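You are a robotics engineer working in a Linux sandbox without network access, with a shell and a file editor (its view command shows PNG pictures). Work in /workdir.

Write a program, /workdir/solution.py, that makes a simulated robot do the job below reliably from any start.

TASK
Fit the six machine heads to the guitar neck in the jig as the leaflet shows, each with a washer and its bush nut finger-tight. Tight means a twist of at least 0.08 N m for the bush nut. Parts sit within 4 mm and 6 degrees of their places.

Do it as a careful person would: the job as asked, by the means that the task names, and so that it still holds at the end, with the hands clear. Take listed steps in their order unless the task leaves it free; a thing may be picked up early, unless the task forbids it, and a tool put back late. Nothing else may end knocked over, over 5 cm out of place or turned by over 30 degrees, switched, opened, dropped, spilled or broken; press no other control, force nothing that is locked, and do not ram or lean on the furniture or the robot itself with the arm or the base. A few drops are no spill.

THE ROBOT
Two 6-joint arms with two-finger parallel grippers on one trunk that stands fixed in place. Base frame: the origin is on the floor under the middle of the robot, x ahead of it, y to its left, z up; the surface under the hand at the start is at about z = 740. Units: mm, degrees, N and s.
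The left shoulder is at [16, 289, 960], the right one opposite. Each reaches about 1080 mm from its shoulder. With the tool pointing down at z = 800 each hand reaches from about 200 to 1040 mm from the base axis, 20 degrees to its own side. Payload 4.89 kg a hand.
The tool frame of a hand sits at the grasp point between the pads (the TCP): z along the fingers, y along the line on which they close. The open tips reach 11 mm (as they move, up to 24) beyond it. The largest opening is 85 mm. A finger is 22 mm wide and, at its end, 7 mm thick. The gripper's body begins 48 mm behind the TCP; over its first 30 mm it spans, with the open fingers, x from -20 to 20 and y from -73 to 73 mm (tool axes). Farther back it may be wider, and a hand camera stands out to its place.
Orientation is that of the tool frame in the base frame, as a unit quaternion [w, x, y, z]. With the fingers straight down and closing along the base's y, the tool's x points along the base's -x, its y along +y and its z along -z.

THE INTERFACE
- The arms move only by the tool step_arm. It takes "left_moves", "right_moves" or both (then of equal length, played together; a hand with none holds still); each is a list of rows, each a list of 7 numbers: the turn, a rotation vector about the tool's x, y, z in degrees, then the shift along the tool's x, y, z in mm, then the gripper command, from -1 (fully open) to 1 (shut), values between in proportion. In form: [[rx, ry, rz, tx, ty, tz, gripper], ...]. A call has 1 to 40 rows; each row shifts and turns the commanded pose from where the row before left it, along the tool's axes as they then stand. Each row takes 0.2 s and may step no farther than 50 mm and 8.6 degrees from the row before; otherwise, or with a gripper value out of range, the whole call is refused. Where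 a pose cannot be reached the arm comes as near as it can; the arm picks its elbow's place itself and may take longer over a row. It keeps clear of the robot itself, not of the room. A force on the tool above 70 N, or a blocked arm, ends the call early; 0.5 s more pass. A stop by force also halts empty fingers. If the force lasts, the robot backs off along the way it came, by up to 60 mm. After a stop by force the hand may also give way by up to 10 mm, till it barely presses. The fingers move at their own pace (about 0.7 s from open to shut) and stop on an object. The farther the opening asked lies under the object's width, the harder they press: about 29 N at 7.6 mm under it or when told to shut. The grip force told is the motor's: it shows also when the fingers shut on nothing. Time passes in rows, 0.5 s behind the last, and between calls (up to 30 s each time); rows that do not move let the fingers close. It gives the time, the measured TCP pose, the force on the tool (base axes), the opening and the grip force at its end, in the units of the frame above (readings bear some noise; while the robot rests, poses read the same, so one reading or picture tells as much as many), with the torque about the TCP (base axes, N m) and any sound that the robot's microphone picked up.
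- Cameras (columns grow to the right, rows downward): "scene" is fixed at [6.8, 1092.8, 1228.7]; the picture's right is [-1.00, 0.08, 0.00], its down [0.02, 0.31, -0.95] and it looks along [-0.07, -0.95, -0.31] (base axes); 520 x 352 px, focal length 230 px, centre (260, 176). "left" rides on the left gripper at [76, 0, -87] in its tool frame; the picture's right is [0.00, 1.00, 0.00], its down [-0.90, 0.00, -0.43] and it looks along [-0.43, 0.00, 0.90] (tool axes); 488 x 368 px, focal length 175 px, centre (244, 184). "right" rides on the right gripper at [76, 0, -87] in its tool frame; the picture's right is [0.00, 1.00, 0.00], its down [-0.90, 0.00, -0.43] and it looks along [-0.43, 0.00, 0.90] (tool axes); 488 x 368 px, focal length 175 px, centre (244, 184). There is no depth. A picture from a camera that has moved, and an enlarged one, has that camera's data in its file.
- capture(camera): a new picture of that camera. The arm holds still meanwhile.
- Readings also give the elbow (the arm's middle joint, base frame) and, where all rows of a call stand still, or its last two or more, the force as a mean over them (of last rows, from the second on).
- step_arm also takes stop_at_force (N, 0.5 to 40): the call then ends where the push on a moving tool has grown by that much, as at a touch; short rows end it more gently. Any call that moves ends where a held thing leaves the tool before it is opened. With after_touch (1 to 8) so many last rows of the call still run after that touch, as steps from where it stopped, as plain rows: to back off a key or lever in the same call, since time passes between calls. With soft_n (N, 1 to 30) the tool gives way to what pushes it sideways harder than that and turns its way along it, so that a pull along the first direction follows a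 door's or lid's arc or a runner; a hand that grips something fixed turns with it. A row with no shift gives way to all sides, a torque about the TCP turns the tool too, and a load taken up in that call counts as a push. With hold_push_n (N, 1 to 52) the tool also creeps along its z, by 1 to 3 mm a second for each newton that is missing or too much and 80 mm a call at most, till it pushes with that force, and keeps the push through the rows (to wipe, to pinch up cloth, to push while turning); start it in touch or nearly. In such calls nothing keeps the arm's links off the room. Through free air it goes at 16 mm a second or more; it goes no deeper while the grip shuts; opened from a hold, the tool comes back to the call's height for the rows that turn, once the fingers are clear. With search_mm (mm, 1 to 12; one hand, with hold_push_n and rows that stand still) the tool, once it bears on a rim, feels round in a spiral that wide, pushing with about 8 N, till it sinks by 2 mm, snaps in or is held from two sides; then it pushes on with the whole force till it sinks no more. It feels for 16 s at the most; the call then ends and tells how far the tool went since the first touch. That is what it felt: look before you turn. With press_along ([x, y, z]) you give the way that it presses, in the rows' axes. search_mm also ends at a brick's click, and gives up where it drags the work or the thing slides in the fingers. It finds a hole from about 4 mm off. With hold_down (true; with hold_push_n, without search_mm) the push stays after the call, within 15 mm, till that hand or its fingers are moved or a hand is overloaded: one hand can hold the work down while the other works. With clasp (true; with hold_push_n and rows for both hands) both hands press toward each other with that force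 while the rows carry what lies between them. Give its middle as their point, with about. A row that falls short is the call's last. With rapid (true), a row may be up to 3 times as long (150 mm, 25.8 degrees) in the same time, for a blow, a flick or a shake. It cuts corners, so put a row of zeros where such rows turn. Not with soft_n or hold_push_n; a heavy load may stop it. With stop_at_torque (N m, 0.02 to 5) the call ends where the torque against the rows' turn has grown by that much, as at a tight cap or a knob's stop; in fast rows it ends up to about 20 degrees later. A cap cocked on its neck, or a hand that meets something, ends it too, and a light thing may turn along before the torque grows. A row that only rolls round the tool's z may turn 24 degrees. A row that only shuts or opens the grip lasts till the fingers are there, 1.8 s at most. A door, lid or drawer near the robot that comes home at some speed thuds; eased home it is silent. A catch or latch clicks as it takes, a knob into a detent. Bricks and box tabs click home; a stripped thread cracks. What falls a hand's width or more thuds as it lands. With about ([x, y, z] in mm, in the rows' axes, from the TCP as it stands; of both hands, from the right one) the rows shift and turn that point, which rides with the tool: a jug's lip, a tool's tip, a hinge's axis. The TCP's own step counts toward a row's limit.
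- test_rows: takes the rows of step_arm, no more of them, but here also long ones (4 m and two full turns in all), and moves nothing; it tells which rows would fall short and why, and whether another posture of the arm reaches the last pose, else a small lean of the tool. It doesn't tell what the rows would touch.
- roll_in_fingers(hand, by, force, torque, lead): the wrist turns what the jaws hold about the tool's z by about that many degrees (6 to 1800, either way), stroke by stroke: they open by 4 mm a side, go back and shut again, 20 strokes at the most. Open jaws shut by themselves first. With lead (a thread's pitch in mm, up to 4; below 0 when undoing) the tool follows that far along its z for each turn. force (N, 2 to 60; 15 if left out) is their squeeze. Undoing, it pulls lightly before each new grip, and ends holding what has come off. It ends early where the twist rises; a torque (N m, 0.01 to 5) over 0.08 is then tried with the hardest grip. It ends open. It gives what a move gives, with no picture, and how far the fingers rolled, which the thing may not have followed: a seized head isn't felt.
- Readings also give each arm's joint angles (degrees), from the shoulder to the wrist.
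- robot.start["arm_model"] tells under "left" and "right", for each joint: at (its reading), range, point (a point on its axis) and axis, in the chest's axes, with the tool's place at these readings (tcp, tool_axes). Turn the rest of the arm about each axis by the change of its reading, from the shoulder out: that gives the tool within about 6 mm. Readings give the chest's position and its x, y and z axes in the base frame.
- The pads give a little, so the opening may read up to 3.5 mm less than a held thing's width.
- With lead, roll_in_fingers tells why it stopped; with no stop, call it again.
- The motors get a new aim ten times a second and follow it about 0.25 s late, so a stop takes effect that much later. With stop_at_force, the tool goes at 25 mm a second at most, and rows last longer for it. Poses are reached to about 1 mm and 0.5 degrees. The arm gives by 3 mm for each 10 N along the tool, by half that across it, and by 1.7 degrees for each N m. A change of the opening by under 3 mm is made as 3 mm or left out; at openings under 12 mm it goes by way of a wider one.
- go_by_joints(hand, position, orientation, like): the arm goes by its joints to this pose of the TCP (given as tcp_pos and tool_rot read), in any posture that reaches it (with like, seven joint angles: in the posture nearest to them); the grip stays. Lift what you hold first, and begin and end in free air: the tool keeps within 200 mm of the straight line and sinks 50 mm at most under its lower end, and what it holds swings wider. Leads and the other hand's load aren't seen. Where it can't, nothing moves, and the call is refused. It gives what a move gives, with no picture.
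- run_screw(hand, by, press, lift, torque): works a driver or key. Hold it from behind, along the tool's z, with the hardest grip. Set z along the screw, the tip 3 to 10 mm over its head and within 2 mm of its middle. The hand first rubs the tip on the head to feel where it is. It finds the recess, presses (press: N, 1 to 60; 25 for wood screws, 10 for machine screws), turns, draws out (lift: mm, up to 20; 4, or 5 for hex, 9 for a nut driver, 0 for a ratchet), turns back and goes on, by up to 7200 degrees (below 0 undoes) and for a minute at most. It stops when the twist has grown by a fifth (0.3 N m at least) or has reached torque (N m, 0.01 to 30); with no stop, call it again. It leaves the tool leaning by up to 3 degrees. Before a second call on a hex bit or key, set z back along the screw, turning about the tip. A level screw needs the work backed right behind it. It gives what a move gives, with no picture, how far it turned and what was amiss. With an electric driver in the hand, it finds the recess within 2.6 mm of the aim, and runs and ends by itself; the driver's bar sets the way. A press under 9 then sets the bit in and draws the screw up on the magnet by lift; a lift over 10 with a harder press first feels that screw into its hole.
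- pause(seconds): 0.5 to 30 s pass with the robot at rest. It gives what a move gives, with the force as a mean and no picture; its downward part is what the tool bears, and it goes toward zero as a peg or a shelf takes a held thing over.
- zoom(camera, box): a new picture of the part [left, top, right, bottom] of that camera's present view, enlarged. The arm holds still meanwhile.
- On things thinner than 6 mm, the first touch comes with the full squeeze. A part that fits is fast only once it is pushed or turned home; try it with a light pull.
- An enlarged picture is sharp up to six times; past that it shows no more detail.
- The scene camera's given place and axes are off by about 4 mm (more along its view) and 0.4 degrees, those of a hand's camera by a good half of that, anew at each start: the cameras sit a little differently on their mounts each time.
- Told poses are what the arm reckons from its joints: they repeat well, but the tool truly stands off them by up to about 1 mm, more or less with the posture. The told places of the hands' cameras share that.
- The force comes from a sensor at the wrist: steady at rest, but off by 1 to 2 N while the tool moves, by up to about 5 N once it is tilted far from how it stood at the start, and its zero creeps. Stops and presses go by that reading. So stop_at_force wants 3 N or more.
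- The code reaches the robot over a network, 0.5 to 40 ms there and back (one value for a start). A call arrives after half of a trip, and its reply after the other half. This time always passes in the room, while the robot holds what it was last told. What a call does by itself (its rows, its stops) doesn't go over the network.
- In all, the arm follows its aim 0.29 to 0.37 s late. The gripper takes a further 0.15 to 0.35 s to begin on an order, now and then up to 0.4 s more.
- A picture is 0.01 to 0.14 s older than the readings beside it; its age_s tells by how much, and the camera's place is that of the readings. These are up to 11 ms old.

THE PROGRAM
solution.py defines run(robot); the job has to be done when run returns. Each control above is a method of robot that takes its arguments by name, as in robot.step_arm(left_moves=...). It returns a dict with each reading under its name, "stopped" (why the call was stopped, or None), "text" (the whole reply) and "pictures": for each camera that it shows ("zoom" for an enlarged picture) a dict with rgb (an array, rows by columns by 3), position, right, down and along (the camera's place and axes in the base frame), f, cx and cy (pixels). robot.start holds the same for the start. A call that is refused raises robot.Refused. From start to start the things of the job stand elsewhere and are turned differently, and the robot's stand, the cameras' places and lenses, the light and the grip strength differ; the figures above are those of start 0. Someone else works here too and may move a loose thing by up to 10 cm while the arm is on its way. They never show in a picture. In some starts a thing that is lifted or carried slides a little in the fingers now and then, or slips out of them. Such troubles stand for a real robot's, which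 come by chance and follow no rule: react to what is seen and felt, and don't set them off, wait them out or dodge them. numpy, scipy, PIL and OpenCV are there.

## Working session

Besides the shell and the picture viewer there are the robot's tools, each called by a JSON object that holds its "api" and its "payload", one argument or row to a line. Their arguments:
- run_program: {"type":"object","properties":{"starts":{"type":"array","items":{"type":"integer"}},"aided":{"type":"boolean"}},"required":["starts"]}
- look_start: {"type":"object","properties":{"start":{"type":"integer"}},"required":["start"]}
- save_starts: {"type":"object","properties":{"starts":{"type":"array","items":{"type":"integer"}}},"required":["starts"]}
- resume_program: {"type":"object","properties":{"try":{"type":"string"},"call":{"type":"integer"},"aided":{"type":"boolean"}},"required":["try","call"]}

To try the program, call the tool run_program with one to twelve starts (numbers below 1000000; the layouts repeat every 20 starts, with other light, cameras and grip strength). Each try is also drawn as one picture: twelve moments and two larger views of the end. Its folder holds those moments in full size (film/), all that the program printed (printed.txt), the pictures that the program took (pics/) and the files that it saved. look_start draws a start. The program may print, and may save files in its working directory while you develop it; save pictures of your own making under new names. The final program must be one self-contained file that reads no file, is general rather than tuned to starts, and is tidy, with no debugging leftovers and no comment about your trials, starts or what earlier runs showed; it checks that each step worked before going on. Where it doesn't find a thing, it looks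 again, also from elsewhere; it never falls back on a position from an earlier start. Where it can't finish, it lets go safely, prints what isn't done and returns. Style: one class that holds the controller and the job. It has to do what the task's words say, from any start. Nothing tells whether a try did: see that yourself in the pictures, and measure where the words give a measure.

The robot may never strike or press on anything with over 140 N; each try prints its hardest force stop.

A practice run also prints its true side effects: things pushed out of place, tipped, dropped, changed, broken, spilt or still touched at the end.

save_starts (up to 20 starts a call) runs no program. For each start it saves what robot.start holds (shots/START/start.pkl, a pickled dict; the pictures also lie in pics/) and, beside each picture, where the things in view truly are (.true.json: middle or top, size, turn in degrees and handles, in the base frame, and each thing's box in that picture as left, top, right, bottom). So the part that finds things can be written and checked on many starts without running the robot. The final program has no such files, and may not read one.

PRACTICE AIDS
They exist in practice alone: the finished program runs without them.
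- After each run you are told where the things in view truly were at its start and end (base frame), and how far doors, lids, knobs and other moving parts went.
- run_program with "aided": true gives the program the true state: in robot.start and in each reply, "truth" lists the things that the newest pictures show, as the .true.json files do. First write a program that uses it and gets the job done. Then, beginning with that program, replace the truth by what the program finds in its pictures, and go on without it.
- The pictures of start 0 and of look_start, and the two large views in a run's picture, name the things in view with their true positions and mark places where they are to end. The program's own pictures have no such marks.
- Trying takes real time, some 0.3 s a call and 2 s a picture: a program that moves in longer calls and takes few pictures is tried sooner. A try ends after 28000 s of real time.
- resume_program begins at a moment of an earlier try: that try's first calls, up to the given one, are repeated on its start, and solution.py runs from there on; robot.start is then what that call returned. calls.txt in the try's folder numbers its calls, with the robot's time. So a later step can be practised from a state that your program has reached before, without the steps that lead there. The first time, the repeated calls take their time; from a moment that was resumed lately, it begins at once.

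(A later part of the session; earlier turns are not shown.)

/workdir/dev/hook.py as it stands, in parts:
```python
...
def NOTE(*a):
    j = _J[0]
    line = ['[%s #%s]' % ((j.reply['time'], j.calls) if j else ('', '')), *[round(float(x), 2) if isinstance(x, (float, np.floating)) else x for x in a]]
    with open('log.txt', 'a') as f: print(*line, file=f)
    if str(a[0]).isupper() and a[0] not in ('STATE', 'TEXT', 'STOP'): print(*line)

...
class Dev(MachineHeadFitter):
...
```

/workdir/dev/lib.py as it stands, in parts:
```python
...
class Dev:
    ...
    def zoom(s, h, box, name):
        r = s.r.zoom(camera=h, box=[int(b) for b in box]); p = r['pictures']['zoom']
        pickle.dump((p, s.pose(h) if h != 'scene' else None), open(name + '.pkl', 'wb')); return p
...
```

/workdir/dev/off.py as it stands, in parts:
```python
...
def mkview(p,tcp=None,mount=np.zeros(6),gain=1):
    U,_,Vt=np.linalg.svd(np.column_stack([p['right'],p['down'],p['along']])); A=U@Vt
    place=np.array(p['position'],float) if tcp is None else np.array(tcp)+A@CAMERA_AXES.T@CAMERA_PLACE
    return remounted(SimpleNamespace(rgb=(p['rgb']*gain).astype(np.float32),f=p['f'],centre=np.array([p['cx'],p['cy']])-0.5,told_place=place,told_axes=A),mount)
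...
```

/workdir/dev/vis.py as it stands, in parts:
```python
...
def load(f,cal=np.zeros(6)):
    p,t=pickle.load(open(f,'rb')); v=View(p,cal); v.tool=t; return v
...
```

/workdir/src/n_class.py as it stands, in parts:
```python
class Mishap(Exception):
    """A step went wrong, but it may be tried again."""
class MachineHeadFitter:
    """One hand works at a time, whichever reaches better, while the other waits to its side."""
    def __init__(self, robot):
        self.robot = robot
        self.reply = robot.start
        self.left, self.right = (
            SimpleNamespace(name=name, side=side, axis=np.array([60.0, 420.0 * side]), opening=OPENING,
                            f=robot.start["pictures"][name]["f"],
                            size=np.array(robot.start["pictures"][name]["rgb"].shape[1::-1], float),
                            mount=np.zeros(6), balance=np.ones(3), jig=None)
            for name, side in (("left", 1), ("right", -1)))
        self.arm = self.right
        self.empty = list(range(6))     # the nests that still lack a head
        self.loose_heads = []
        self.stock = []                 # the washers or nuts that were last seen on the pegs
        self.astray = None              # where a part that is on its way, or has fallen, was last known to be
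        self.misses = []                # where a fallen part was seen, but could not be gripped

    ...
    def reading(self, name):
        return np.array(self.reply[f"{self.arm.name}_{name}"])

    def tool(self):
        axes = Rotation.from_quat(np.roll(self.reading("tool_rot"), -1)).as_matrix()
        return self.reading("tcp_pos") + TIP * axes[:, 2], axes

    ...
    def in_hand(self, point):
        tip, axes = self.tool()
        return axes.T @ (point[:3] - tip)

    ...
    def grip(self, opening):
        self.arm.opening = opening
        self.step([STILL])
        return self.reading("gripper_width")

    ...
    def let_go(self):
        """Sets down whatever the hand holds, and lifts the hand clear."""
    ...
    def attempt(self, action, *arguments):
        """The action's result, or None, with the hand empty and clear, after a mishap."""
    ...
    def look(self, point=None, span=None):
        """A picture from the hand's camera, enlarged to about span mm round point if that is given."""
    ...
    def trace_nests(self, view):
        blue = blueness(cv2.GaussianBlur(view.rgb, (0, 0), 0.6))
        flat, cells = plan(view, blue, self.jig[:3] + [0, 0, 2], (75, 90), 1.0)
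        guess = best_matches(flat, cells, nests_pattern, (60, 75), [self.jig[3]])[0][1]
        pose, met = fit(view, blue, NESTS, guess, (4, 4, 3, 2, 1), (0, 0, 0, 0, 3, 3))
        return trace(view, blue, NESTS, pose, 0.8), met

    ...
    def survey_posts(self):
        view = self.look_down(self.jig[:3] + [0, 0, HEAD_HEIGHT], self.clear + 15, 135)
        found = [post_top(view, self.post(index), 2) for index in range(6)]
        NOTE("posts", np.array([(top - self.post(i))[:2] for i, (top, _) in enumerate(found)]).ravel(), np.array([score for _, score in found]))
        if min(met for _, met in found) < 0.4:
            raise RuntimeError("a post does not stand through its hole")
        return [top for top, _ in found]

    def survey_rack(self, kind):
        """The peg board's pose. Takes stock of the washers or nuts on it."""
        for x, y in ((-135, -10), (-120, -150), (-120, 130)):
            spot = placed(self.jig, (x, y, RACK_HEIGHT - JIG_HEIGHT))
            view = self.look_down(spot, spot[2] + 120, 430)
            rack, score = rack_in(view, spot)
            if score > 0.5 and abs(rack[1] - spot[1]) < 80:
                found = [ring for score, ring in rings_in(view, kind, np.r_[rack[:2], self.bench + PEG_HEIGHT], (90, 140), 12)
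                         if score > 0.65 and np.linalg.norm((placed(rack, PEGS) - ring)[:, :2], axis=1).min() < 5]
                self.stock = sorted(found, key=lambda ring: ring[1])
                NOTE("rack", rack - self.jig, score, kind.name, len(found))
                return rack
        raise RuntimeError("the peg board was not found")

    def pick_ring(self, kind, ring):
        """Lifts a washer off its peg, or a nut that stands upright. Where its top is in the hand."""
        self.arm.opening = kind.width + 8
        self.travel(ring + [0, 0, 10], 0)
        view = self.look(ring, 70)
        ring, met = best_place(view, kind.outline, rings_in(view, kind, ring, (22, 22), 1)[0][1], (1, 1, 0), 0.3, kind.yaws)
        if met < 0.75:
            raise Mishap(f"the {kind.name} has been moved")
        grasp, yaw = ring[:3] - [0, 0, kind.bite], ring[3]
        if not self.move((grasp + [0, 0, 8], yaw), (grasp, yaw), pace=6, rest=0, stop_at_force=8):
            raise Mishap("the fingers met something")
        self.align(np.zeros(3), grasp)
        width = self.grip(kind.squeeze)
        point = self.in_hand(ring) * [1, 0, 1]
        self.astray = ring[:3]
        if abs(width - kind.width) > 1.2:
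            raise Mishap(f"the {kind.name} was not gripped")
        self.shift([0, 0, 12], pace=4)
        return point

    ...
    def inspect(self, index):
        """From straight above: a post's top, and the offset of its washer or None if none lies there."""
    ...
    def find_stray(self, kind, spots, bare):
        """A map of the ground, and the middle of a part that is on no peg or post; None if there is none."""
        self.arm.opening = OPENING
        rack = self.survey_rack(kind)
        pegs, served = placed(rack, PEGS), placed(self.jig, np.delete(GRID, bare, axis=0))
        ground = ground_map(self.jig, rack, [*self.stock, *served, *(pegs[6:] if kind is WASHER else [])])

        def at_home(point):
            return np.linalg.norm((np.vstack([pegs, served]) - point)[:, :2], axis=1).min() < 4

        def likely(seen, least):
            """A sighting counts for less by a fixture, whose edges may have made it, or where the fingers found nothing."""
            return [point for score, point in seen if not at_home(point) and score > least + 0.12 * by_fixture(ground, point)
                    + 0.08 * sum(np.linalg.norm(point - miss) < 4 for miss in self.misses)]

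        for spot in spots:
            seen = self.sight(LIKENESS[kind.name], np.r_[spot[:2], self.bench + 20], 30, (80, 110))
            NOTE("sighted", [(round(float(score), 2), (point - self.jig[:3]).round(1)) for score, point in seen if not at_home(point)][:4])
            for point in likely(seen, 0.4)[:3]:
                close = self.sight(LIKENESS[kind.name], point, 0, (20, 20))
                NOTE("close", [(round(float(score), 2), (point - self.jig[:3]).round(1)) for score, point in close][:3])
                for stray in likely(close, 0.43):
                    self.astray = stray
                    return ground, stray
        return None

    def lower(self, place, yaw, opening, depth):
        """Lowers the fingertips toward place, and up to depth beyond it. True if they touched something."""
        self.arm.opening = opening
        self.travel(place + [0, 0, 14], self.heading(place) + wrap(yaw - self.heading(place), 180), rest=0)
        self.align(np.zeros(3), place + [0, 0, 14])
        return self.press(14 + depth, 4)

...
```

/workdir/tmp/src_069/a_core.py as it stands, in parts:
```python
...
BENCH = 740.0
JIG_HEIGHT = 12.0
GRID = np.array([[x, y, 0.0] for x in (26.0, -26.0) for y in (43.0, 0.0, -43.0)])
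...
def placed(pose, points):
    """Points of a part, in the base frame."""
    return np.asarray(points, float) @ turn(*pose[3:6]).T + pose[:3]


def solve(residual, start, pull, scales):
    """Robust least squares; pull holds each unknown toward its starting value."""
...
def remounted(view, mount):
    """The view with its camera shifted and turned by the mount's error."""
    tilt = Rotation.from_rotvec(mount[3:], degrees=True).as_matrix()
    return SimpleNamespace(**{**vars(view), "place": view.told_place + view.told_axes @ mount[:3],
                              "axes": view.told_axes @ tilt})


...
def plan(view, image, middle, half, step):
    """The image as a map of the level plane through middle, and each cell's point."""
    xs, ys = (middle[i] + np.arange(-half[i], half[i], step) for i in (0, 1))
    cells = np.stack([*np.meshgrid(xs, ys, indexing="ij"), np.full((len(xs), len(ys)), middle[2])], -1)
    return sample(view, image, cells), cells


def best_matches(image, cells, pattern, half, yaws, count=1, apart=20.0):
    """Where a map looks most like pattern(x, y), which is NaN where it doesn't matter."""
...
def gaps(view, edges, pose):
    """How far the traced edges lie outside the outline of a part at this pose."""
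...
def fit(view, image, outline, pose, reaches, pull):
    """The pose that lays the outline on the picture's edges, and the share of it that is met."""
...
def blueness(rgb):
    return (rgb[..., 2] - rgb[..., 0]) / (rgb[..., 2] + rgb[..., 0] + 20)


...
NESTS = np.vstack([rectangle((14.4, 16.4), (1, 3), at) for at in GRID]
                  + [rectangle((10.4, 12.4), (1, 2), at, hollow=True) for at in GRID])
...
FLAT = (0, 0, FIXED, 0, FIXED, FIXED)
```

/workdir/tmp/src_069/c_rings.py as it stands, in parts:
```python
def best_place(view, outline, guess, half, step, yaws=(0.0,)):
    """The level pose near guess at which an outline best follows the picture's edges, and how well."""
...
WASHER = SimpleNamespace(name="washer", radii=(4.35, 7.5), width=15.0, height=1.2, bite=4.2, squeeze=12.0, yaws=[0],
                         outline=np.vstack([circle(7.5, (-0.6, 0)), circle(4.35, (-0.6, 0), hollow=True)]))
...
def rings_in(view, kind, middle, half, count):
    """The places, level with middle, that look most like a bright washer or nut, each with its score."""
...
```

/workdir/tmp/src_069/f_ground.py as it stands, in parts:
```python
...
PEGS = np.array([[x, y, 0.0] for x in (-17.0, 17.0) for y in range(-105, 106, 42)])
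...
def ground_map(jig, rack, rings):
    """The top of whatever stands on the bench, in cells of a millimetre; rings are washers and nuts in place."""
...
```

{"api": "run_program", "payload": {
  "starts": [46,47,48,49,50,51]
}}

```text
start 46: the program ran to its end; ended at 1133 s after 516 calls; force stops 0; side effects: none; picture: runs/069_start46/film.png
truly, at the start (base frame, mm): guitar neck middle [808.0, -144.0, 779.0], turned -86.0 degrees; machine head middle [528.0, -72.0, 759.0], turned -174.0 degrees; washer middle [519.0, 256.0, 757.0], turned -90.0 degrees; machine head middle [543.0, -138.0, 759.0], turned 166.0 degrees; washer middle [519.0, 214.0, 757.0], turned -90.0 degrees; machine head middle [484.0, -216.0, 759.0], turned 165.0 degrees; washer middle [518.0, 172.0, 757.0], turned -90.0 degrees; machine head middle [500.0, -443.0, 759.0], turned -151.0 degrees; washer middle [518.0, 130.0, 757.0], turned -90.0 degrees; machine head middle [488.0, -333.0, 759.0], turned -6.0 degrees; washer middle [518.0, 88.0, 757.0], turned -90.0 degrees; machine head middle [556.0, -295.0, 759.0], turned 89.0 degrees; washer middle [518.0, 46.0, 757.0], turned -90.0 degrees; bush nut middle [553.0, 256.0, 753.0], turned -90.0 degrees; bush nut middle [553.0, 214.0, 753.0], turned -90.0 degrees; bush nut middle [552.0, 172.0, 753.0], turned -90.0 degrees
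truly, at the end (base frame, mm): guitar neck middle [647.0, -79.0, 777.0], turned -90.0 degrees; machine head middle [686.0, 155.0, 771.0], turned -90.0 degrees; washer middle [621.0, 200.0, 777.0], turned -90.0 degrees; machine head middle [607.0, 158.0, 771.0], turned 90.0 degrees; washer middle [673.0, 199.0, 777.0], turned -90.0 degrees; machine head middle [608.0, 201.0, 771.0], turned 90.0 degrees; washer middle [621.0, 157.0, 778.0], turned -91.0 degrees; washer middle [673.0, 157.0, 778.0], turned -82.0 degrees; machine head middle [686.0, 198.0, 771.0], turned -92.0 degrees; washer middle [621.0, 114.0, 778.0], turned -90.0 degrees; machine head middle [607.0, 115.0, 771.0], turned 90.0 degrees; washer middle [673.0, 114.0, 778.0], turned -93.0 degrees; bush nut middle [621.0, 114.0, 778.0], turned -153.0 degrees; bush nut middle [621.0, 157.0, 778.0], turned -138.0 degrees; bush nut middle [621.0, 200.0, 778.0], turned -132.0 degrees; bush nut middle [673.0, 114.0, 778.0], turned -136.0 degrees
All six machine heads are fitted and their bush nuts are tight.

start 47: the program ran to its end; ended at 1113 s after 502 calls; force stops 0; side effects: none; picture: runs/069_start47/film.png
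truly, at the start (base frame, mm): guitar neck middle [794.0, -129.0, 779.0], turned -87.0 degrees; machine head middle [480.0, -198.0, 759.0], turned 141.0 degrees; washer middle [503.0, 152.0, 757.0], turned -90.0 degrees; machine head middle [557.0, -187.0, 759.0], turned 6.0 degrees; washer middle [503.0, 110.0, 757.0], turned -90.0 degrees; machine head middle [561.0, -373.0, 759.0], turned 6.0 degrees; washer middle [504.0, 68.0, 757.0], turned -90.0 degrees; machine head middle [531.0, -283.0, 759.0], turned -6.0 degrees; washer middle [504.0, 26.0, 757.0], turned -90.0 degrees; machine head middle [493.0, -399.0, 759.0], turned -35.0 degrees; washer middle [504.0, -16.0, 757.0], turned -90.0 degrees; machine head middle [535.0, -466.0, 759.0], turned 118.0 degrees; washer middle [504.0, -58.0, 757.0], turned -90.0 degrees; bush nut middle [538.0, 26.0, 753.0], turned -90.0 degrees; bush nut middle [538.0, -16.0, 753.0], turned -90.0 degrees; bush nut middle [538.0, -58.0, 753.0], turned -90.0 degrees
truly, at the end (base frame, mm): guitar neck middle [647.0, -180.0, 777.0], turned -90.0 degrees; machine head middle [607.0, 15.0, 771.0], turned 89.0 degrees; washer middle [621.0, 100.0, 777.0], turned -92.0 degrees; machine head middle [607.0, 102.0, 771.0], turned 88.0 degrees; washer middle [673.0, 100.0, 777.0], turned -96.0 degrees; machine head middle [607.0, 58.0, 771.0], turned 91.0 degrees; washer middle [621.0, 57.0, 778.0], turned -91.0 degrees; machine head middle [686.0, 55.0, 771.0], turned -90.0 degrees; washer middle [673.0, 57.0, 778.0], turned -90.0 degrees; machine head middle [686.0, 98.0, 771.0], turned -91.0 degrees; washer middle [621.0, 14.0, 778.0], turned -91.0 degrees; machine head middle [686.0, 12.0, 771.0], turned -92.0 degrees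; washer middle [673.0, 14.0, 778.0], turned -90.0 degrees; bush nut middle [621.0, 14.0, 778.0], turned -133.0 degrees; bush nut middle [621.0, 57.0, 778.0], turned -135.0 degrees; bush nut middle [621.0, 100.0, 778.0], turned -132.0 degrees
All six machine heads are fitted and their bush nuts are tight.

start 48: the program ran to its end; ended at 476 s after 299 calls; force stops 0; side effects: none; picture: runs/069_start48/film.png
truly, at the start (base frame, mm): guitar neck middle [807.0, -156.0, 779.0], turned -95.0 degrees; machine head middle [578.0, 326.0, 759.0], turned 12.0 degrees; washer middle [521.0, 236.0, 757.0], turned -98.0 degrees; machine head middle [508.0, -73.0, 759.0], turned 109.0 degrees; washer middle [515.0, 195.0, 757.0], turned -98.0 degrees; machine head middle [529.0, -125.0, 759.0], turned -93.0 degrees; washer middle [509.0, 153.0, 757.0], turned -98.0 degrees; machine head middle [508.0, -212.0, 759.0], turned -28.0 degrees; washer middle [502.0, 112.0, 757.0], turned -98.0 degrees; machine head middle [495.0, -443.0, 759.0], turned -48.0 degrees; washer middle [496.0, 70.0, 757.0], turned -98.0 degrees; machine head middle [522.0, -336.0, 759.0], turned -137.0 degrees; washer middle [490.0, 29.0, 757.0], turned -98.0 degrees; bush nut middle [548.0, 190.0, 753.0], turned -98.0 degrees; bush nut middle [542.0, 148.0, 753.0], turned -98.0 degrees; bush nut middle [536.0, 107.0, 753.0], turned -98.0 degrees
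truly, at the end (base frame, mm): guitar neck middle [647.0, -80.0, 777.0], turned -90.0 degrees; machine head middle [608.0, 201.0, 771.0], turned 90.0 degrees; washer middle [521.0, 237.0, 757.0], turned -98.0 degrees; machine head middle [608.0, 158.0, 771.0], turned 90.0 degrees; washer middle [514.0, 194.0, 758.0], turned -111.0 degrees; machine head middle [687.0, 198.0, 771.0], turned -90.0 degrees; washer middle [621.0, 157.0, 778.0], turned -100.0 degrees; machine head middle [686.0, 155.0, 771.0], turned -90.0 degrees; washer middle [673.0, 157.0, 778.0], turned -97.0 degrees; washer middle [621.0, 114.0, 778.0], turned -99.0 degrees; machine head middle [686.0, 112.0, 771.0], turned -90.0 degrees; washer middle [673.0, 114.0, 778.0], turned -98.0 degrees; bush nut middle [554.0, 232.0, 753.0], turned -98.0 degrees; bush nut middle [548.0, 191.0, 753.0], turned -98.0 degrees; bush nut middle [542.0, 149.0, 753.0], turned -98.0 degrees; bush nut middle [536.0, 108.0, 753.0], turned -98.0 degrees
Stopped: 2 washers are not on their posts. Not done: the washers, the bush nuts.

start 49: the program ran to its end; ended at 1105 s after 520 calls; force stops 0; side effects: none; picture: runs/069_start49/film.png
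truly, at the start (base frame, mm): guitar neck middle [793.0, -120.0, 779.0], turned -94.0 degrees; machine head middle [508.0, -38.0, 759.0], turned 80.0 degrees; washer middle [493.0, 257.0, 757.0], turned -85.0 degrees; machine head middle [536.0, -199.0, 759.0], turned 107.0 degrees; washer middle [497.0, 215.0, 757.0], turned -85.0 degrees; machine head middle [497.0, -86.0, 759.0], turned 92.0 degrees; washer middle [500.0, 173.0, 757.0], turned -85.0 degrees; machine head middle [525.0, -306.0, 759.0], turned 116.0 degrees; washer middle [504.0, 132.0, 757.0], turned -85.0 degrees; machine head middle [491.0, -254.0, 759.0], turned 89.0 degrees; washer middle [507.0, 90.0, 757.0], turned -85.0 degrees; machine head middle [501.0, -403.0, 759.0], turned 44.0 degrees; washer middle [510.0, 48.0, 757.0], turned -85.0 degrees; bush nut middle [527.0, 260.0, 753.0], turned -85.0 degrees; bush nut middle [531.0, 218.0, 753.0], turned -85.0 degrees; bush nut middle [534.0, 176.0, 753.0], turned -85.0 degrees
truly, at the end (base frame, mm): guitar neck middle [647.0, -80.0, 777.0], turned -90.0 degrees; machine head middle [686.0, 155.0, 771.0], turned -92.0 degrees; washer middle [621.0, 199.0, 777.0], turned -85.0 degrees; machine head middle [608.0, 201.0, 771.0], turned 90.0 degrees; washer middle [673.0, 199.0, 777.0], turned -86.0 degrees; machine head middle [686.0, 198.0, 771.0], turned -92.0 degrees; washer middle [621.0, 156.0, 778.0], turned -86.0 degrees; machine head middle [608.0, 115.0, 771.0], turned 88.0 degrees; washer middle [673.0, 157.0, 778.0], turned -85.0 degrees; machine head middle [608.0, 158.0, 771.0], turned 89.0 degrees; washer middle [621.0, 114.0, 778.0], turned -95.0 degrees; machine head middle [686.0, 112.0, 771.0], turned -92.0 degrees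; washer middle [673.0, 114.0, 778.0], turned -84.0 degrees; bush nut middle [621.0, 113.0, 778.0], turned -150.0 degrees; bush nut middle [621.0, 156.0, 778.0], turned -129.0 degrees; bush nut middle [621.0, 199.0, 778.0], turned -128.0 degrees
All six machine heads are fitted and their bush nuts are tight.

start 50: the program ran to its end; ended at 1141 s after 496 calls; force stops 0; side effects: none; picture: runs/069_start50/film.png
truly, at the start (base frame, mm): guitar neck middle [727.0, -206.0, 779.0], turned -92.0 degrees; machine head middle [456.0, -202.0, 759.0], turned 82.0 degrees; machine head middle [433.0, -443.0, 759.0], turned 108.0 degrees; washer middle [458.0, 98.0, 757.0], turned -91.0 degrees; machine head middle [493.0, -264.0, 759.0], turned 157.0 degrees; washer middle [457.0, 56.0, 757.0], turned -91.0 degrees; machine head middle [427.0, -353.0, 759.0], turned -147.0 degrees; washer middle [456.0, 14.0, 757.0], turned -91.0 degrees; machine head middle [496.0, -376.0, 759.0], turned 28.0 degrees; washer middle [455.0, -28.0, 757.0], turned -91.0 degrees; machine head middle [472.0, -523.0, 759.0], turned 38.0 degrees; washer middle [454.0, -70.0, 757.0], turned -91.0 degrees; bush nut middle [490.0, 13.0, 753.0], turned -91.0 degrees; bush nut middle [489.0, -29.0, 753.0], turned -91.0 degrees; bush nut middle [488.0, -71.0, 753.0], turned -91.0 degrees; peg board middle [473.0, 34.0, 749.0], turned -91.0 degrees
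truly, at the end (base frame, mm): guitar neck middle [598.0, -230.0, 777.0], turned -90.0 degrees; machine head middle [558.0, -34.0, 771.0], turned 88.0 degrees; washer middle [571.0, 50.0, 777.0], turned -93.0 degrees; machine head middle [636.0, 5.0, 771.0], turned -92.0 degrees; washer middle [623.0, 50.0, 777.0], turned -95.0 degrees; machine head middle [557.0, 51.0, 771.0], turned 90.0 degrees; washer middle [571.0, 7.0, 778.0], turned -94.0 degrees; machine head middle [636.0, 48.0, 771.0], turned -91.0 degrees; washer middle [623.0, 7.0, 778.0], turned -103.0 degrees; machine head middle [557.0, 8.0, 771.0], turned 90.0 degrees; washer middle [571.0, -36.0, 778.0], turned -92.0 degrees; machine head middle [636.0, -38.0, 771.0], turned -92.0 degrees; washer middle [623.0, -36.0, 778.0], turned -93.0 degrees; bush nut middle [571.0, -36.0, 778.0], turned -154.0 degrees; bush nut middle [571.0, 6.0, 778.0], turned -133.0 degrees; bush nut middle [571.0, 49.0, 778.0], turned -131.0 degrees
All six machine heads are fitted and their bush nuts are tight.

start 51: the program ran to its end; ended at 1206 s after 547 calls; force stops 0; side effects: none; picture: runs/069_start51/film.png
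truly, at the start (base frame, mm): guitar neck middle [793.0, 51.0, 779.0], turned -85.0 degrees; machine head middle [469.0, -17.0, 759.0], turned 11.0 degrees; washer middle [518.0, 292.0, 757.0], turned -98.0 degrees; machine head middle [505.0, -93.0, 759.0], turned -139.0 degrees; washer middle [512.0, 251.0, 757.0], turned -98.0 degrees; machine head middle [477.0, -311.0, 759.0], turned 177.0 degrees; washer middle [506.0, 209.0, 757.0], turned -98.0 degrees; machine head middle [534.0, -12.0, 759.0], turned -70.0 degrees; washer middle [500.0, 168.0, 757.0], turned -98.0 degrees; machine head middle [532.0, -302.0, 759.0], turned 89.0 degrees; washer middle [494.0, 126.0, 757.0], turned -98.0 degrees; machine head middle [555.0, -203.0, 759.0], turned -143.0 degrees; washer middle [488.0, 84.0, 757.0], turned -98.0 degrees; bush nut middle [552.0, 288.0, 753.0], turned -98.0 degrees; bush nut middle [546.0, 246.0, 753.0], turned -98.0 degrees; bush nut middle [540.0, 204.0, 753.0], turned -98.0 degrees
truly, at the end (base frame, mm): guitar neck middle [647.0, -30.0, 777.0], turned -90.0 degrees; machine head middle [686.0, 248.0, 771.0], turned -90.0 degrees; washer middle [621.0, 249.0, 777.0], turned -99.0 degrees; machine head middle [686.0, 162.0, 771.0], turned -91.0 degrees; washer middle [673.0, 250.0, 777.0], turned -105.0 degrees; machine head middle [608.0, 208.0, 771.0], turned 89.0 degrees; washer middle [621.0, 206.0, 778.0], turned -99.0 degrees; machine head middle [686.0, 205.0, 771.0], turned -90.0 degrees; washer middle [673.0, 207.0, 778.0], turned -112.0 degrees; machine head middle [608.0, 165.0, 771.0], turned 89.0 degrees; washer middle [621.0, 163.0, 778.0], turned -98.0 degrees; machine head middle [607.0, 251.0, 771.0], turned 89.0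 degrees; washer middle [673.0, 163.0, 778.0], turned -97.0 degrees; bush nut middle [621.0, 163.0, 778.0], turned -133.0 degrees; bush nut middle [621.0, 206.0, 778.0], turned -162.0 degrees; bush nut middle [621.0, 249.0, 778.0], turned -119.0 degrees
All six machine heads are fitted and their bush nuts are tight.
```

```bash
cd /workdir; sed -n '200,300p' runs/069_start48/calls.txt | cut -c1-230; ls runs/069_start48/pics | tail -50 | grep png
```

```text
200 358.2 s step_arm
201 359.1 s step_arm
202 359.9 s step_arm
203 361.1 s step_arm
204 362.4 s step_arm
205 364.4 s step_arm
206 364.4 s zoom
207 367.0 s step_arm
208 367.0 s zoom
209 369.0 s step_arm
210 370.2 s step_arm
211 371.1 s step_arm
212 372.5 s step_arm
213 375.1 s step_arm
214 375.1 s zoom
215 377.1 s step_arm
216 377.1 s zoom
217 379.5 s step_arm
218 379.6 s zoom
219 382.1 s step_arm
220 382.1 s zoom
221 383.0 s step_arm
222 384.2 s step_arm
223 386.9 s step_arm
224 386.9 s zoom
225 388.9 s step_arm
226 388.9 s zoom
227 391.3 s step_arm
228 391.3 s zoom
229 393.9 s step_arm
230 393.9 s zoom
231 394.8 s step_arm
232 396.1 s step_arm
233 398.7 s step_arm
234 398.7 s zoom
235 400.7 s step_arm
236 400.7 s zoom
237 403.1 s step_arm
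238 403.1 s zoom
239 405.7 s step_arm
240 405.7 s zoom
241 406.7 s step_arm
242 407.9 s step_arm
243 410.5 s step_arm
244 410.5 s zoom
245 412.5 s step_arm
246 412.5 s zoom
247 414.9 s step_arm
248 414.9 s zoom
249 417.4 s step_arm
250 417.4 s zoom
251 418.4 s step_arm
252 419.6 s step_arm
253 422.2 s step_arm
254 422.2 s zoom
255 424.3 s step_arm
256 424.3 s zoom
257 426.6 s step_arm
258 426.6 s zoom
259 429.2 s step_arm
260 429.2 s zoom
261 430.1 s step_arm
262 431.4 s step_arm
263 434.0 s step_arm
264 434.0 s zoom
265 436.0 s step_arm
266 436.0 s zoom
267 438.4 s step_arm
268 438.4 s zoom
269 440.8 s step_arm
270 440.8 s zoom
271 441.7 s step_arm
272 443.0 s step_arm
273 445.6 s step_arm
274 445.6 s zoom
275 447.6 s step_arm
276 447.6 s zoom
277 450.0 s step_arm
278 450.0 s zoom
279 452.6 s step_arm
280 452.6 s zoom
281 453.5 s step_arm
282 454.8 s step_arm
283 457.4 s step_arm
284 457.4 s zoom
285 459.4 s step_arm
286 459.4 s zoom
287 461.8 s step_arm
288 461.8 s zoom
289 464.4 s step_arm
290 464.4 s zoom
291 465.3 s step_arm
292 466.6 s step_arm
293 469.2 s step_arm
294 469.2 s zoom
295 471.2 s step_arm
296 471.2 s zoom
297 472.2 s step_arm
298 473.2 s step_arm
299 476.5 s step_arm
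272_zoom.png
274_zoom.png
276_zoom.png
280_zoom.png
282_zoom.png
284_zoom.png
286_zoom.png
291_zoom.png
293_zoom.png
295_zoom.png
297_zoom.png
301_zoom.png
303_zoom.png
305_zoom.png
307_zoom.png
312_zoom.png
314_zoom.png
316_zoom.png
318_zoom.png
322_zoom.png
324_zoom.png
326_zoom.png
328_zoom.png
333_zoom.png
335_zoom.png
```

```bash
cd /workdir && sed -n '165,200p' runs/069_start48/calls.txt | tr '\n' ';'; ls runs/069_start48/pics | grep png | tr '\n' ' '; cat tmp/mont.py; python - <<'E'
import sys,glob,cv2,os
sys.path.insert(0,'tmp')
import numpy as np
fs=sorted(glob.glob('runs/069_start48/pics/*zoom.png'))
fs=[f for f in fs if 195<=int(os.path.basename(f)[:3])<=255]
ims=[]
for f in fs:
    im=cv2.imread(f); im=cv2.resize(im,(325,245)); cv2.putText(im,os.path.basename(f)[:3],(4,14),0,0.5,(0,255,255),1); ims.append(im)
while len(ims)%5: ims.append(np.zeros_like(ims[0]))
cv2.imwrite('tmp/a.png',np.vstack([np.hstack(ims[i:i+5]) for i in range(0,len(ims),5)]))
E
```

```text
165 304.2 s step_arm;166 305.1 s step_arm;167 305.9 s step_arm;168 306.7 s step_arm;169 307.9 s step_arm;170 309.2 s step_arm;171 311.2 s step_arm;172 311.2 s zoom;173 313.8 s step_arm;174 313.9 s zoom;175 315.8 s step_arm;176 316.6 s step_arm;177 322.3 s step_arm;178 323.5 s step_arm;179 328.1 s step_arm;180 328.1 s zoom;181 329.1 s step_arm;182 329.9 s step_arm;183 331.5 s step_arm;184 332.6 s step_arm;185 333.4 s step_arm;186 334.2 s step_arm;187 335.5 s step_arm;188 336.7 s step_arm;189 338.8 s step_arm;190 338.8 s zoom;191 341.8 s step_arm;192 341.8 s zoom;193 343.7 s step_arm;194 344.6 s step_arm;195 350.2 s step_arm;196 351.4 s step_arm;197 355.3 s step_arm;198 355.3 s zoom;199 357.0 s step_arm;200 358.2 s step_arm;000_left.png 000_right.png 000_scene.png 004_left.png 009_zoom.png 011_zoom.png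 014_zoom.png 016_zoom.png 019_zoom.png 023_right.png 029_zoom.png 031_zoom.png 034_zoom.png 036_zoom.png 039_zoom.png 041_zoom.png 044_zoom.png 047_zoom.png 051_zoom.png 057_zoom.png 064_zoom.png 068_zoom.png 074_zoom.png 080_zoom.png 083_zoom.png 088_zoom.png 093_zoom.png 097_zoom.png 103_zoom.png 110_zoom.png 112_zoom.png 117_zoom.png 122_zoom.png 126_zoom.png 131_zoom.png 136_zoom.png 138_zoom.png 140_zoom.png 143_zoom.png 147_zoom.png 149_zoom.png 151_zoom.png 154_zoom.png 158_zoom.png 162_zoom.png 164_zoom.png 166_zoom.png 172_zoom.png 182_zoom.png 184_zoom.png 191_zoom.png 203_zoom.png 205_zoom.png 212_zoom.png 222_zoom.png 225_zoom.png 231_zoom.png 240_zoom.png 242_zoom.png 248_zoom.png 250_zoom.png 253_zoom.png 255_zoom.png 259_zoom.png 261_zoom.png 263_zoom.png 265_zoom.png 269_zoom.png 272_zoom.png 274_zoom.png 276_zoom.png 280_zoom.png 282_zoom.png 284_zoom.png 286_zoom.png 291_zoom.png 293_zoom.png 295_zoom.png 297_zoom.png 301_zoom.png 303_zoom.png 305_zoom.png 307_zoom.png 312_zoom.png 314_zoom.png 316_zoom.png 318_zoom.png 322_zoom.png 324_zoom.png 326_zoom.png 328_zoom.png 333_zoom.png 335_zoom.png import cv2,numpy as np,sys
def mont(ims,cols):
    h=max(i.shape[0] for i in ims); w=max(i.shape[1] for i in ims)
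    rows=(len(ims)+cols-1)//cols
    o=np.zeros((rows*h,cols*w,3),np.uint8)
    for k,i in enumerate(ims):
        o[(k//cols)*h:(k//cols)*h+i.shape[0],(k%cols)*w:(k%cols)*w+i.shape[1]]=i
    return o
if __name__=='__main__':
    cv2.imwrite(sys.argv[1],mont([cv2.imread(f) for f in sys.argv[3:]],int(sys.argv[2])))
```

View /workdir/tmp/a.png

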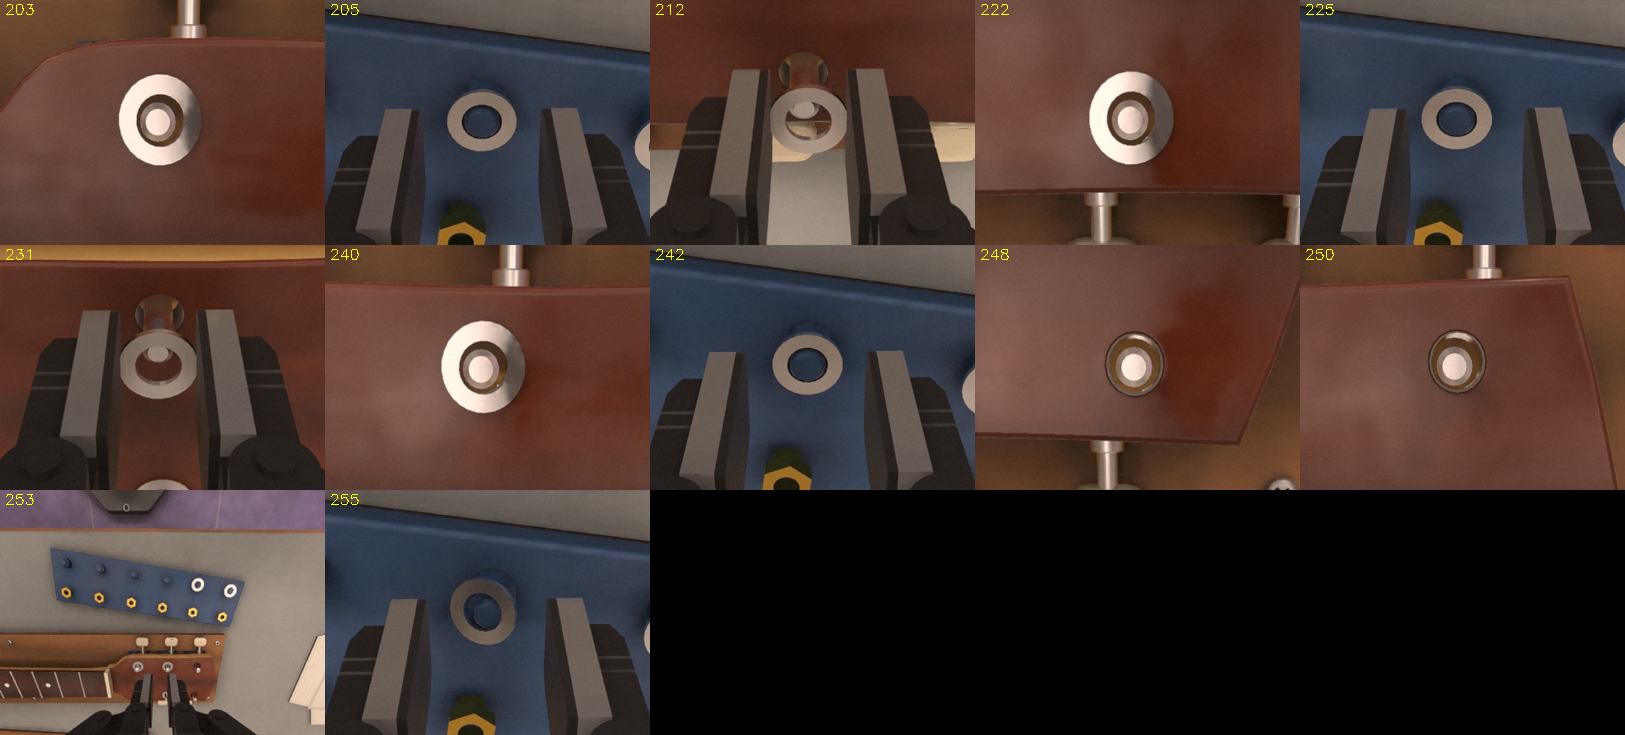

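```bash
cd /workdir && cat runs/069_start48/pics/255_zoom.json; echo; cat > tmp/t2.py <<'E'
exec(open('/workdir/dev/off.py').read())
exec(open('/workdir/src/n_class.py').read())
D='/workdir/runs/069_start48/pics/'
def pic(n):
    j=json.load(open(D+n+'.json')); j['rgb']=cv2.imread(D+n+'.png')[...,::-1]; return j
print(pic('004_left').keys())
E
python tmp/t2.py; cat dev/full.py dev/truth.py | head -40
```

```text
{"position": [437.7, 194.4, 877.5], "right": [0.0048, 1.0, 0.003], "down": [0.9025, -0.0055, 0.4309], "along": [0.4309, 0.0006, -0.9025], "f": 1005.3, "cx": 252.6, "cy": 69.2, "age_s": 0.11}
dict_keys(['position', 'right', 'down', 'along', 'f', 'cx', 'cy', 'age_s', 'rgb'])
def run(robot):
    Dev(robot).work()

def TRUTH(j, at, tag=''):
    out = j.robot.capture(camera=j.arm.name)
    t = out.get('truth') or []
    if isinstance(t, dict): t = t.get('things', [])
    for x in t:
        c = np.array(x.get('centre', x.get('middle', [0, 0, 0])), float)
        if np.linalg.norm(c[:2] - at[:2]) < 17 and 'neck' not in x['name']:
            NOTE('   TRUTH', tag, x['name'], c - j.jig[:3], x.get('yaw'), x.get('size'))
```

```bash
cd /workdir && cat > tmp/t2.py <<'E'
exec(open('/workdir/dev/off.py').read())
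exec(open('/workdir/src/n_class.py').read())
D='/workdir/runs/069_start48/pics/'
def pic(n):
    j=json.load(open(D+n+'.json')); j['rgb']=cv2.imread(D+n+'.png')[...,::-1]; return j
class R: start={'pictures':{h:dict(f=pic('000_'+h)['f'],rgb=pic('000_'+h)['rgb']) for h in('left','right')}}
j=MachineHeadFitter(R); j.arm=j.left
def V(n,mount=np.zeros(6)):
    p=pic(n); p['position']=np.array(p['position']); return mkview(p,None,mount,j.arm.balance)
view=V('004_left'); spot=(640,40)
blue, cells = plan(view, blueness(view.rgb), (spot[0] - 20, spot[1], BENCH + JIG_HEIGHT), (220, 350), 2.0)
score, jig = best_matches(blue, cells, nests_pattern, (65, 80), range(-20, 21, 5))[0]
bench = plan(view, view.rgb, placed(jig, (-115, -250, -JIG_HEIGHT)), (45, 200), 3.0)[0]
grey = np.nanmedian(bench.reshape(-1, 3), axis=0); j.arm.balance=grey.mean()/grey
j.arm.jig = fit(view, blueness(view.rgb), NESTS, jig, (4, 3, 2), FLAT)[0]; j.jig[2]=752
shots=[]
for n in ('009','011','014','016','019'):
    v=V(n+'_zoom'); e,met=j.trace_nests(v); print(met); shots.append((v,e))
def residual(x): return np.concatenate([gaps(remounted(view, x[:6]), edges, x[6:]) for view, edges in shots])
x = solve(residual, np.r_[np.zeros(6), j.jig], [0.2] * 3 + [3] * 3 + list(FLAT), (30, 10, 3, 1, 0.5, 0.4)); print(x,np.median(np.abs(residual(x))))
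j.arm.mount,j.arm.jig=x[:6],x[6:]
pickle.dump({k:v for k,v in j.__dict__.items() if k not in('robot','reply')},open('tmp/state48.pkl','wb'))
for n in ('242','255','265','276','286','297'):
    v=V(n+'_zoom',x[:6]); ring=np.array([514.5,194.5,757.3])
    sc,r=rings_in(v,WASHER,ring,(22,22),1)[0]; print(n,sc,r,best_place(v,WASHER.outline,r,(1,1,0),0.3,[0]))
for n in ('253','263'):
    v=V(n+'_zoom',x[:6]); print(rings_in(v,WASHER,np.array([510,130,757.3]),(90,140),3))
cv2.imwrite('tmp/a.png',np.hstack([cv2.imread(D+n+'_zoom.png') for n in('242','255')]))
E
python tmp/t2.py
```

```text
0.9270833333333334
0.9166666666666666
0.9921875
0.9817708333333334
0.9609375
[  0.43   -0.241  -4.105  -0.159   0.388   0.254 646.246 155.824 752.     -0.1    -0.      0.   ] 0.10899888268028501
242 0.8786908388137817 [514.1 194.7 757.3] (array([513.875, 194.475, 757.3  ,   0.   ,   0.   ,   0.   ]), np.float64(0.9866864871337017))
255 0.6827980875968933 [514.1 193.5 757.3] (array([513.125, 193.35 , 757.3  ,   0.   ,   0.   ,   0.   ]), np.float64(0.5916442508758936))
265 0.6917113065719604 [513.5 193.5 757.3] (array([513.05, 193.5 , 757.3 ,   0.  ,   0.  ,   0.  ]), np.float64(0.6034424444613431))
276 0.6858565211296082 [513.5 193.5 757.3] (array([512.975, 193.35 , 757.3  ,   0.   ,   0.   ,   0.   ]), np.float64(0.5743883993251723))
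286 0.6901755928993225 [513.5 193.5 757.3] (array([512.825, 193.2  , 757.3  ,   0.   ,   0.   ,   0.   ]), np.float64(0.5897945996711403))
297 0.6848589181900024 [513.5 193.5 757.3] (array([513.05, 193.35, 757.3 ,   0.  ,   0.  ,   0.  ]), np.float64(0.6156610067751433))
[(np.float64(0.8474202752113342), array([513. , 194. , 757.3])), (np.float64(0.8250421285629272), array([520.2, 237.2, 757.3])), (np.float64(0.5080753564834595), array([553.8, 232.4, 757.3]))]
[(np.float64(0.8512917160987854), array([513. , 194. , 757.3])), (np.float64(0.8264641761779785), array([520.2, 237.2, 757.3])), (np.float64(0.5015333294868469), array([547.8, 190.4, 757.3]))]
```

View /workdir/tmp/a.png

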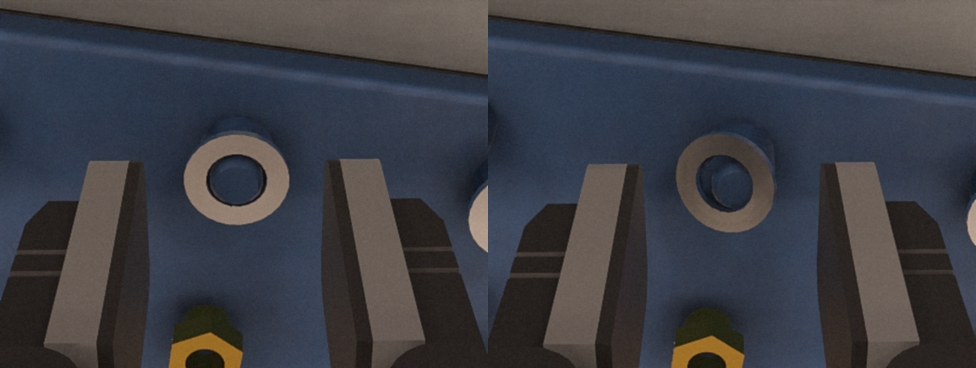

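```bash
cd /workdir && python - <<'E'
p='src/n_class.py'; s=open(p).read()
s=s.replace('''        if met < 0.75:
            raise Mishap(f"the {kind.name} has been moved")
''','''        if met < 0.75:
            self.settle(kind, ring[:3])
            raise Mishap(f"the {kind.name} does not lie level in its place")
''')
s=s.replace('''    def pick_ring(self, kind, ring):''','''    def settle(self, kind, ring):
        """If a washer or nut has caught aslant on a peg, nudges it to the middle, where it drops level."""
        for peg in self.pegs:
            x, y = (ring - peg)[:2]
            if np.hypot(x, y) < 4:
                NOTE("SETTLE", x, y)
                self.lower(np.r_[peg[:2], ring[2] - 6], np.degrees(np.arctan2(y, x)) + 90, kind.width + 8, 0)
                self.grip(kind.width - 2)
                self.grip(kind.width + 8)

    def pick_ring(self, kind, ring):''')
s=s.replace('''            if score > 0.5 and abs(rack[1] - spot[1]) < 80:
                found =''','''            if score > 0.5 and abs(rack[1] - spot[1]) < 80:
                self.pegs = placed(rack, PEGS)
                found =''')
s=s.replace("np.linalg.norm((placed(rack, PEGS) - ring)[:, :2], axis=1).min() < 5]","np.linalg.norm((self.pegs - ring)[:, :2], axis=1).min() < 5]")
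s=s.replace('''        pegs, served = placed(rack, PEGS), placed(self.jig, np.delete(GRID, bare, axis=0))
        ground = ground_map(self.jig, rack, [*self.stock, *served, *(pegs[6:] if kind is WASHER else [])])
''','''        served = placed(self.jig, np.delete(GRID, bare, axis=0))
        ground = ground_map(self.jig, rack, [*self.stock, *served, *(self.pegs[6:] if kind is WASHER else [])])
''')
s=s.replace("np.vstack([pegs, served])","np.vstack([self.pegs, served])")
s=s.replace('''        self.stock = []                 # the washers''','''        self.pegs = []
        self.stock = []                 # the washers''')
s=s.replace('''        self.astray = ring[:3]
        if abs(width''','''        self.astray = ring[:3]
        NOTE("ring", met, self.in_hand(ring), width, self.reading("ft_force"))
        if abs(width''')
open(p,'w').write(s)
E
cat > dev/x6.py <<'E'

LIMIT = 160
def run(robot):
    print(robot.start['text'])
    j = Dev(robot, '/workdir/tmp/state48.pkl'); j.pegs = []
    j.arm = j.left; j.arm.opening = 12.0
    j.look(j.tool()[0], 60)
    j.let_go()
    bare, tops = [0, 3], j.survey_posts()
    for _ in range(6):
        served = j.attempt(j.place_washer, bare, tops)
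        for index in bare[:] if served is None else [served]:
            if j.inspect(index)[1] is not None:
                bare.remove(index); j.astray = None; NOTE('PLACED', index)
        if not bare: break
E
grep -n "pegs" src/n_class.py | cut -c1-150; ./mk.sh dev/x6.py
```

```text
22:        self.pegs = []
23:        self.stock = []                 # the washers or nuts that were last seen on the pegs
609:                self.pegs = placed(rack, PEGS)
611:                         if score > 0.65 and np.linalg.norm((self.pegs - ring)[:, :2], axis=1).min() < 5]
619:        for peg in self.pegs:
650:        """The top of the next washer or nut on the pegs, or None if a fallen one has to be fetched first."""
859:        ground = ground_map(self.jig, rack, [*self.stock, *served, *(self.pegs[6:] if kind is WASHER else [])])
862:            return np.linalg.norm((np.vstack([self.pegs, served]) - point)[:, :2], axis=1).min() < 4
908:        """Lifts the peg board and tilts it, so that a washer slides off between the pegs onto the open bench."""
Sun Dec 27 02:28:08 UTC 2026
```

{"api": "resume_program", "payload": {
  "try": "069_start48",
  "call": 210
}}

```text
start 48: the program ran to its end; ended at 497 s after 95 calls; force stops 0; side effects: none; picture: runs/070_start48/film.png
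truly, at the start (base frame, mm): guitar neck middle [807.0, -156.0, 779.0], turned -95.0 degrees; machine head middle [578.0, 326.0, 759.0], turned 12.0 degrees; washer middle [521.0, 236.0, 757.0], turned -98.0 degrees; machine head middle [508.0, -73.0, 759.0], turned 109.0 degrees; washer middle [515.0, 195.0, 757.0], turned -98.0 degrees; machine head middle [529.0, -125.0, 759.0], turned -93.0 degrees; washer middle [509.0, 153.0, 757.0], turned -98.0 degrees; machine head middle [508.0, -212.0, 759.0], turned -28.0 degrees; washer middle [502.0, 112.0, 757.0], turned -98.0 degrees; machine head middle [495.0, -443.0, 759.0], turned -48.0 degrees; washer middle [496.0, 70.0, 757.0], turned -98.0 degrees; machine head middle [522.0, -336.0, 759.0], turned -137.0 degrees; washer middle [490.0, 29.0, 757.0], turned -98.0 degrees; bush nut middle [548.0, 190.0, 753.0], turned -98.0 degrees; bush nut middle [542.0, 148.0, 753.0], turned -98.0 degrees; bush nut middle [536.0, 107.0, 753.0], turned -98.0 degrees
truly, at the end (base frame, mm): guitar neck middle [647.0, -80.0, 777.0], turned -90.0 degrees; machine head middle [608.0, 201.0, 771.0], turned 90.0 degrees; washer middle [673.0, 200.0, 778.0], turned -101.0 degrees; machine head middle [608.0, 158.0, 771.0], turned 90.0 degrees; washer middle [513.0, 197.0, 755.0], turned -23.0 degrees; machine head middle [687.0, 198.0, 771.0], turned -90.0 degrees; washer middle [621.0, 157.0, 778.0], turned -100.0 degrees; washer middle [673.0, 157.0, 778.0], turned -97.0 degrees; washer middle [621.0, 114.0, 778.0], turned -99.0 degrees; washer middle [673.0, 114.0, 778.0], turned -98.0 degrees; bush nut middle [551.0, 196.0, 753.0], turned -99.0 degrees; bush nut middle [544.0, 155.0, 753.0], turned -99.0 degrees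; bush nut middle [538.0, 113.0, 753.0], turned -99.0 degrees; bush nut middle [531.0, 72.0, 753.0], turned -99.0 degrees; bush nut middle [524.0, 31.0, 753.0], turned -99.0 degrees; peg board middle [524.0, 137.0, 749.0], turned -99.0 degrees
time: 370.2
left_tcp_pos: [514.4, 194.6, 777.5]
left_tool_rot: [0.003, 0.003, 1.0, 0.002]
left_ft_force: [0.9, -1.7, 0.4]
left_mean force: [0.93, -0.91, 0.29]
left_torque: [0.01, 0.12, 0.0]
left_gripper_width: 12.0
left_gripper_force: 0.6
left_joint angles: [11.2, 24.2, 0.0, 122.7, 147.2, 90.3, 10.9]
left_elbow: [230.0, 379.0, 1348.0]
right_tcp_pos: [431.4, -521.1, 1014.0]
right_tool_rot: [-0.001, -0.004, 1.0, -0.001]
right_ft_force: [0.3, 0.1, -0.2]
right_mean force: [0.31, -0.01, -0.03]
right_torque: [-0.01, 0.04, 0.03]
right_gripper_width: 66.0
right_gripper_force: 0.0
right_joint angles: [-35.5, -15.6, 0.0, 122.4, 106.8, 90.1, -36.0]
right_elbow: [-28.9, -347.9, 1369.1]
left joints allow a turn about the tool's z of: [180.0, -160.0]
chest position: [-0.1, -0.0, 960.0]
chest axes: [[1.0, 0.0, 0.0], [0.0, 1.0, 0.0], [0.0, 0.0, 1.0]]
[380.9 #9] SETTLE -0.28 -1.98
[387.6 #13] MISHAP place_washer the washer does not lie level in its place [-131.75   39.34   -0.4 ] 22.8
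[399.9 #23] SETTLE -1.24 -2.14
[407.2 #27] MISHAP place_washer the washer does not lie level in its place [-131.31   40.54   -0.6 ] 22.8
[419.3 #37] SETTLE -0.67 -2.17
[426.4 #41] MISHAP place_washer the washer does not lie level in its place [-130.67   42.43   -0.9 ] 23.3
[438.5 #51] SETTLE -1.22 -2.26
[446.0 #55] MISHAP place_washer the washer does not lie level in its place [-129.53   43.95   -0.1 ] 23.3
[458.0 #65] SETTLE -0.84 -2.07
[464.9 #69] MISHAP place_washer the washer does not lie level in its place [-129.35   45.86   -0.3 ] 23.3
[497.2 #95] PLACED 0
```

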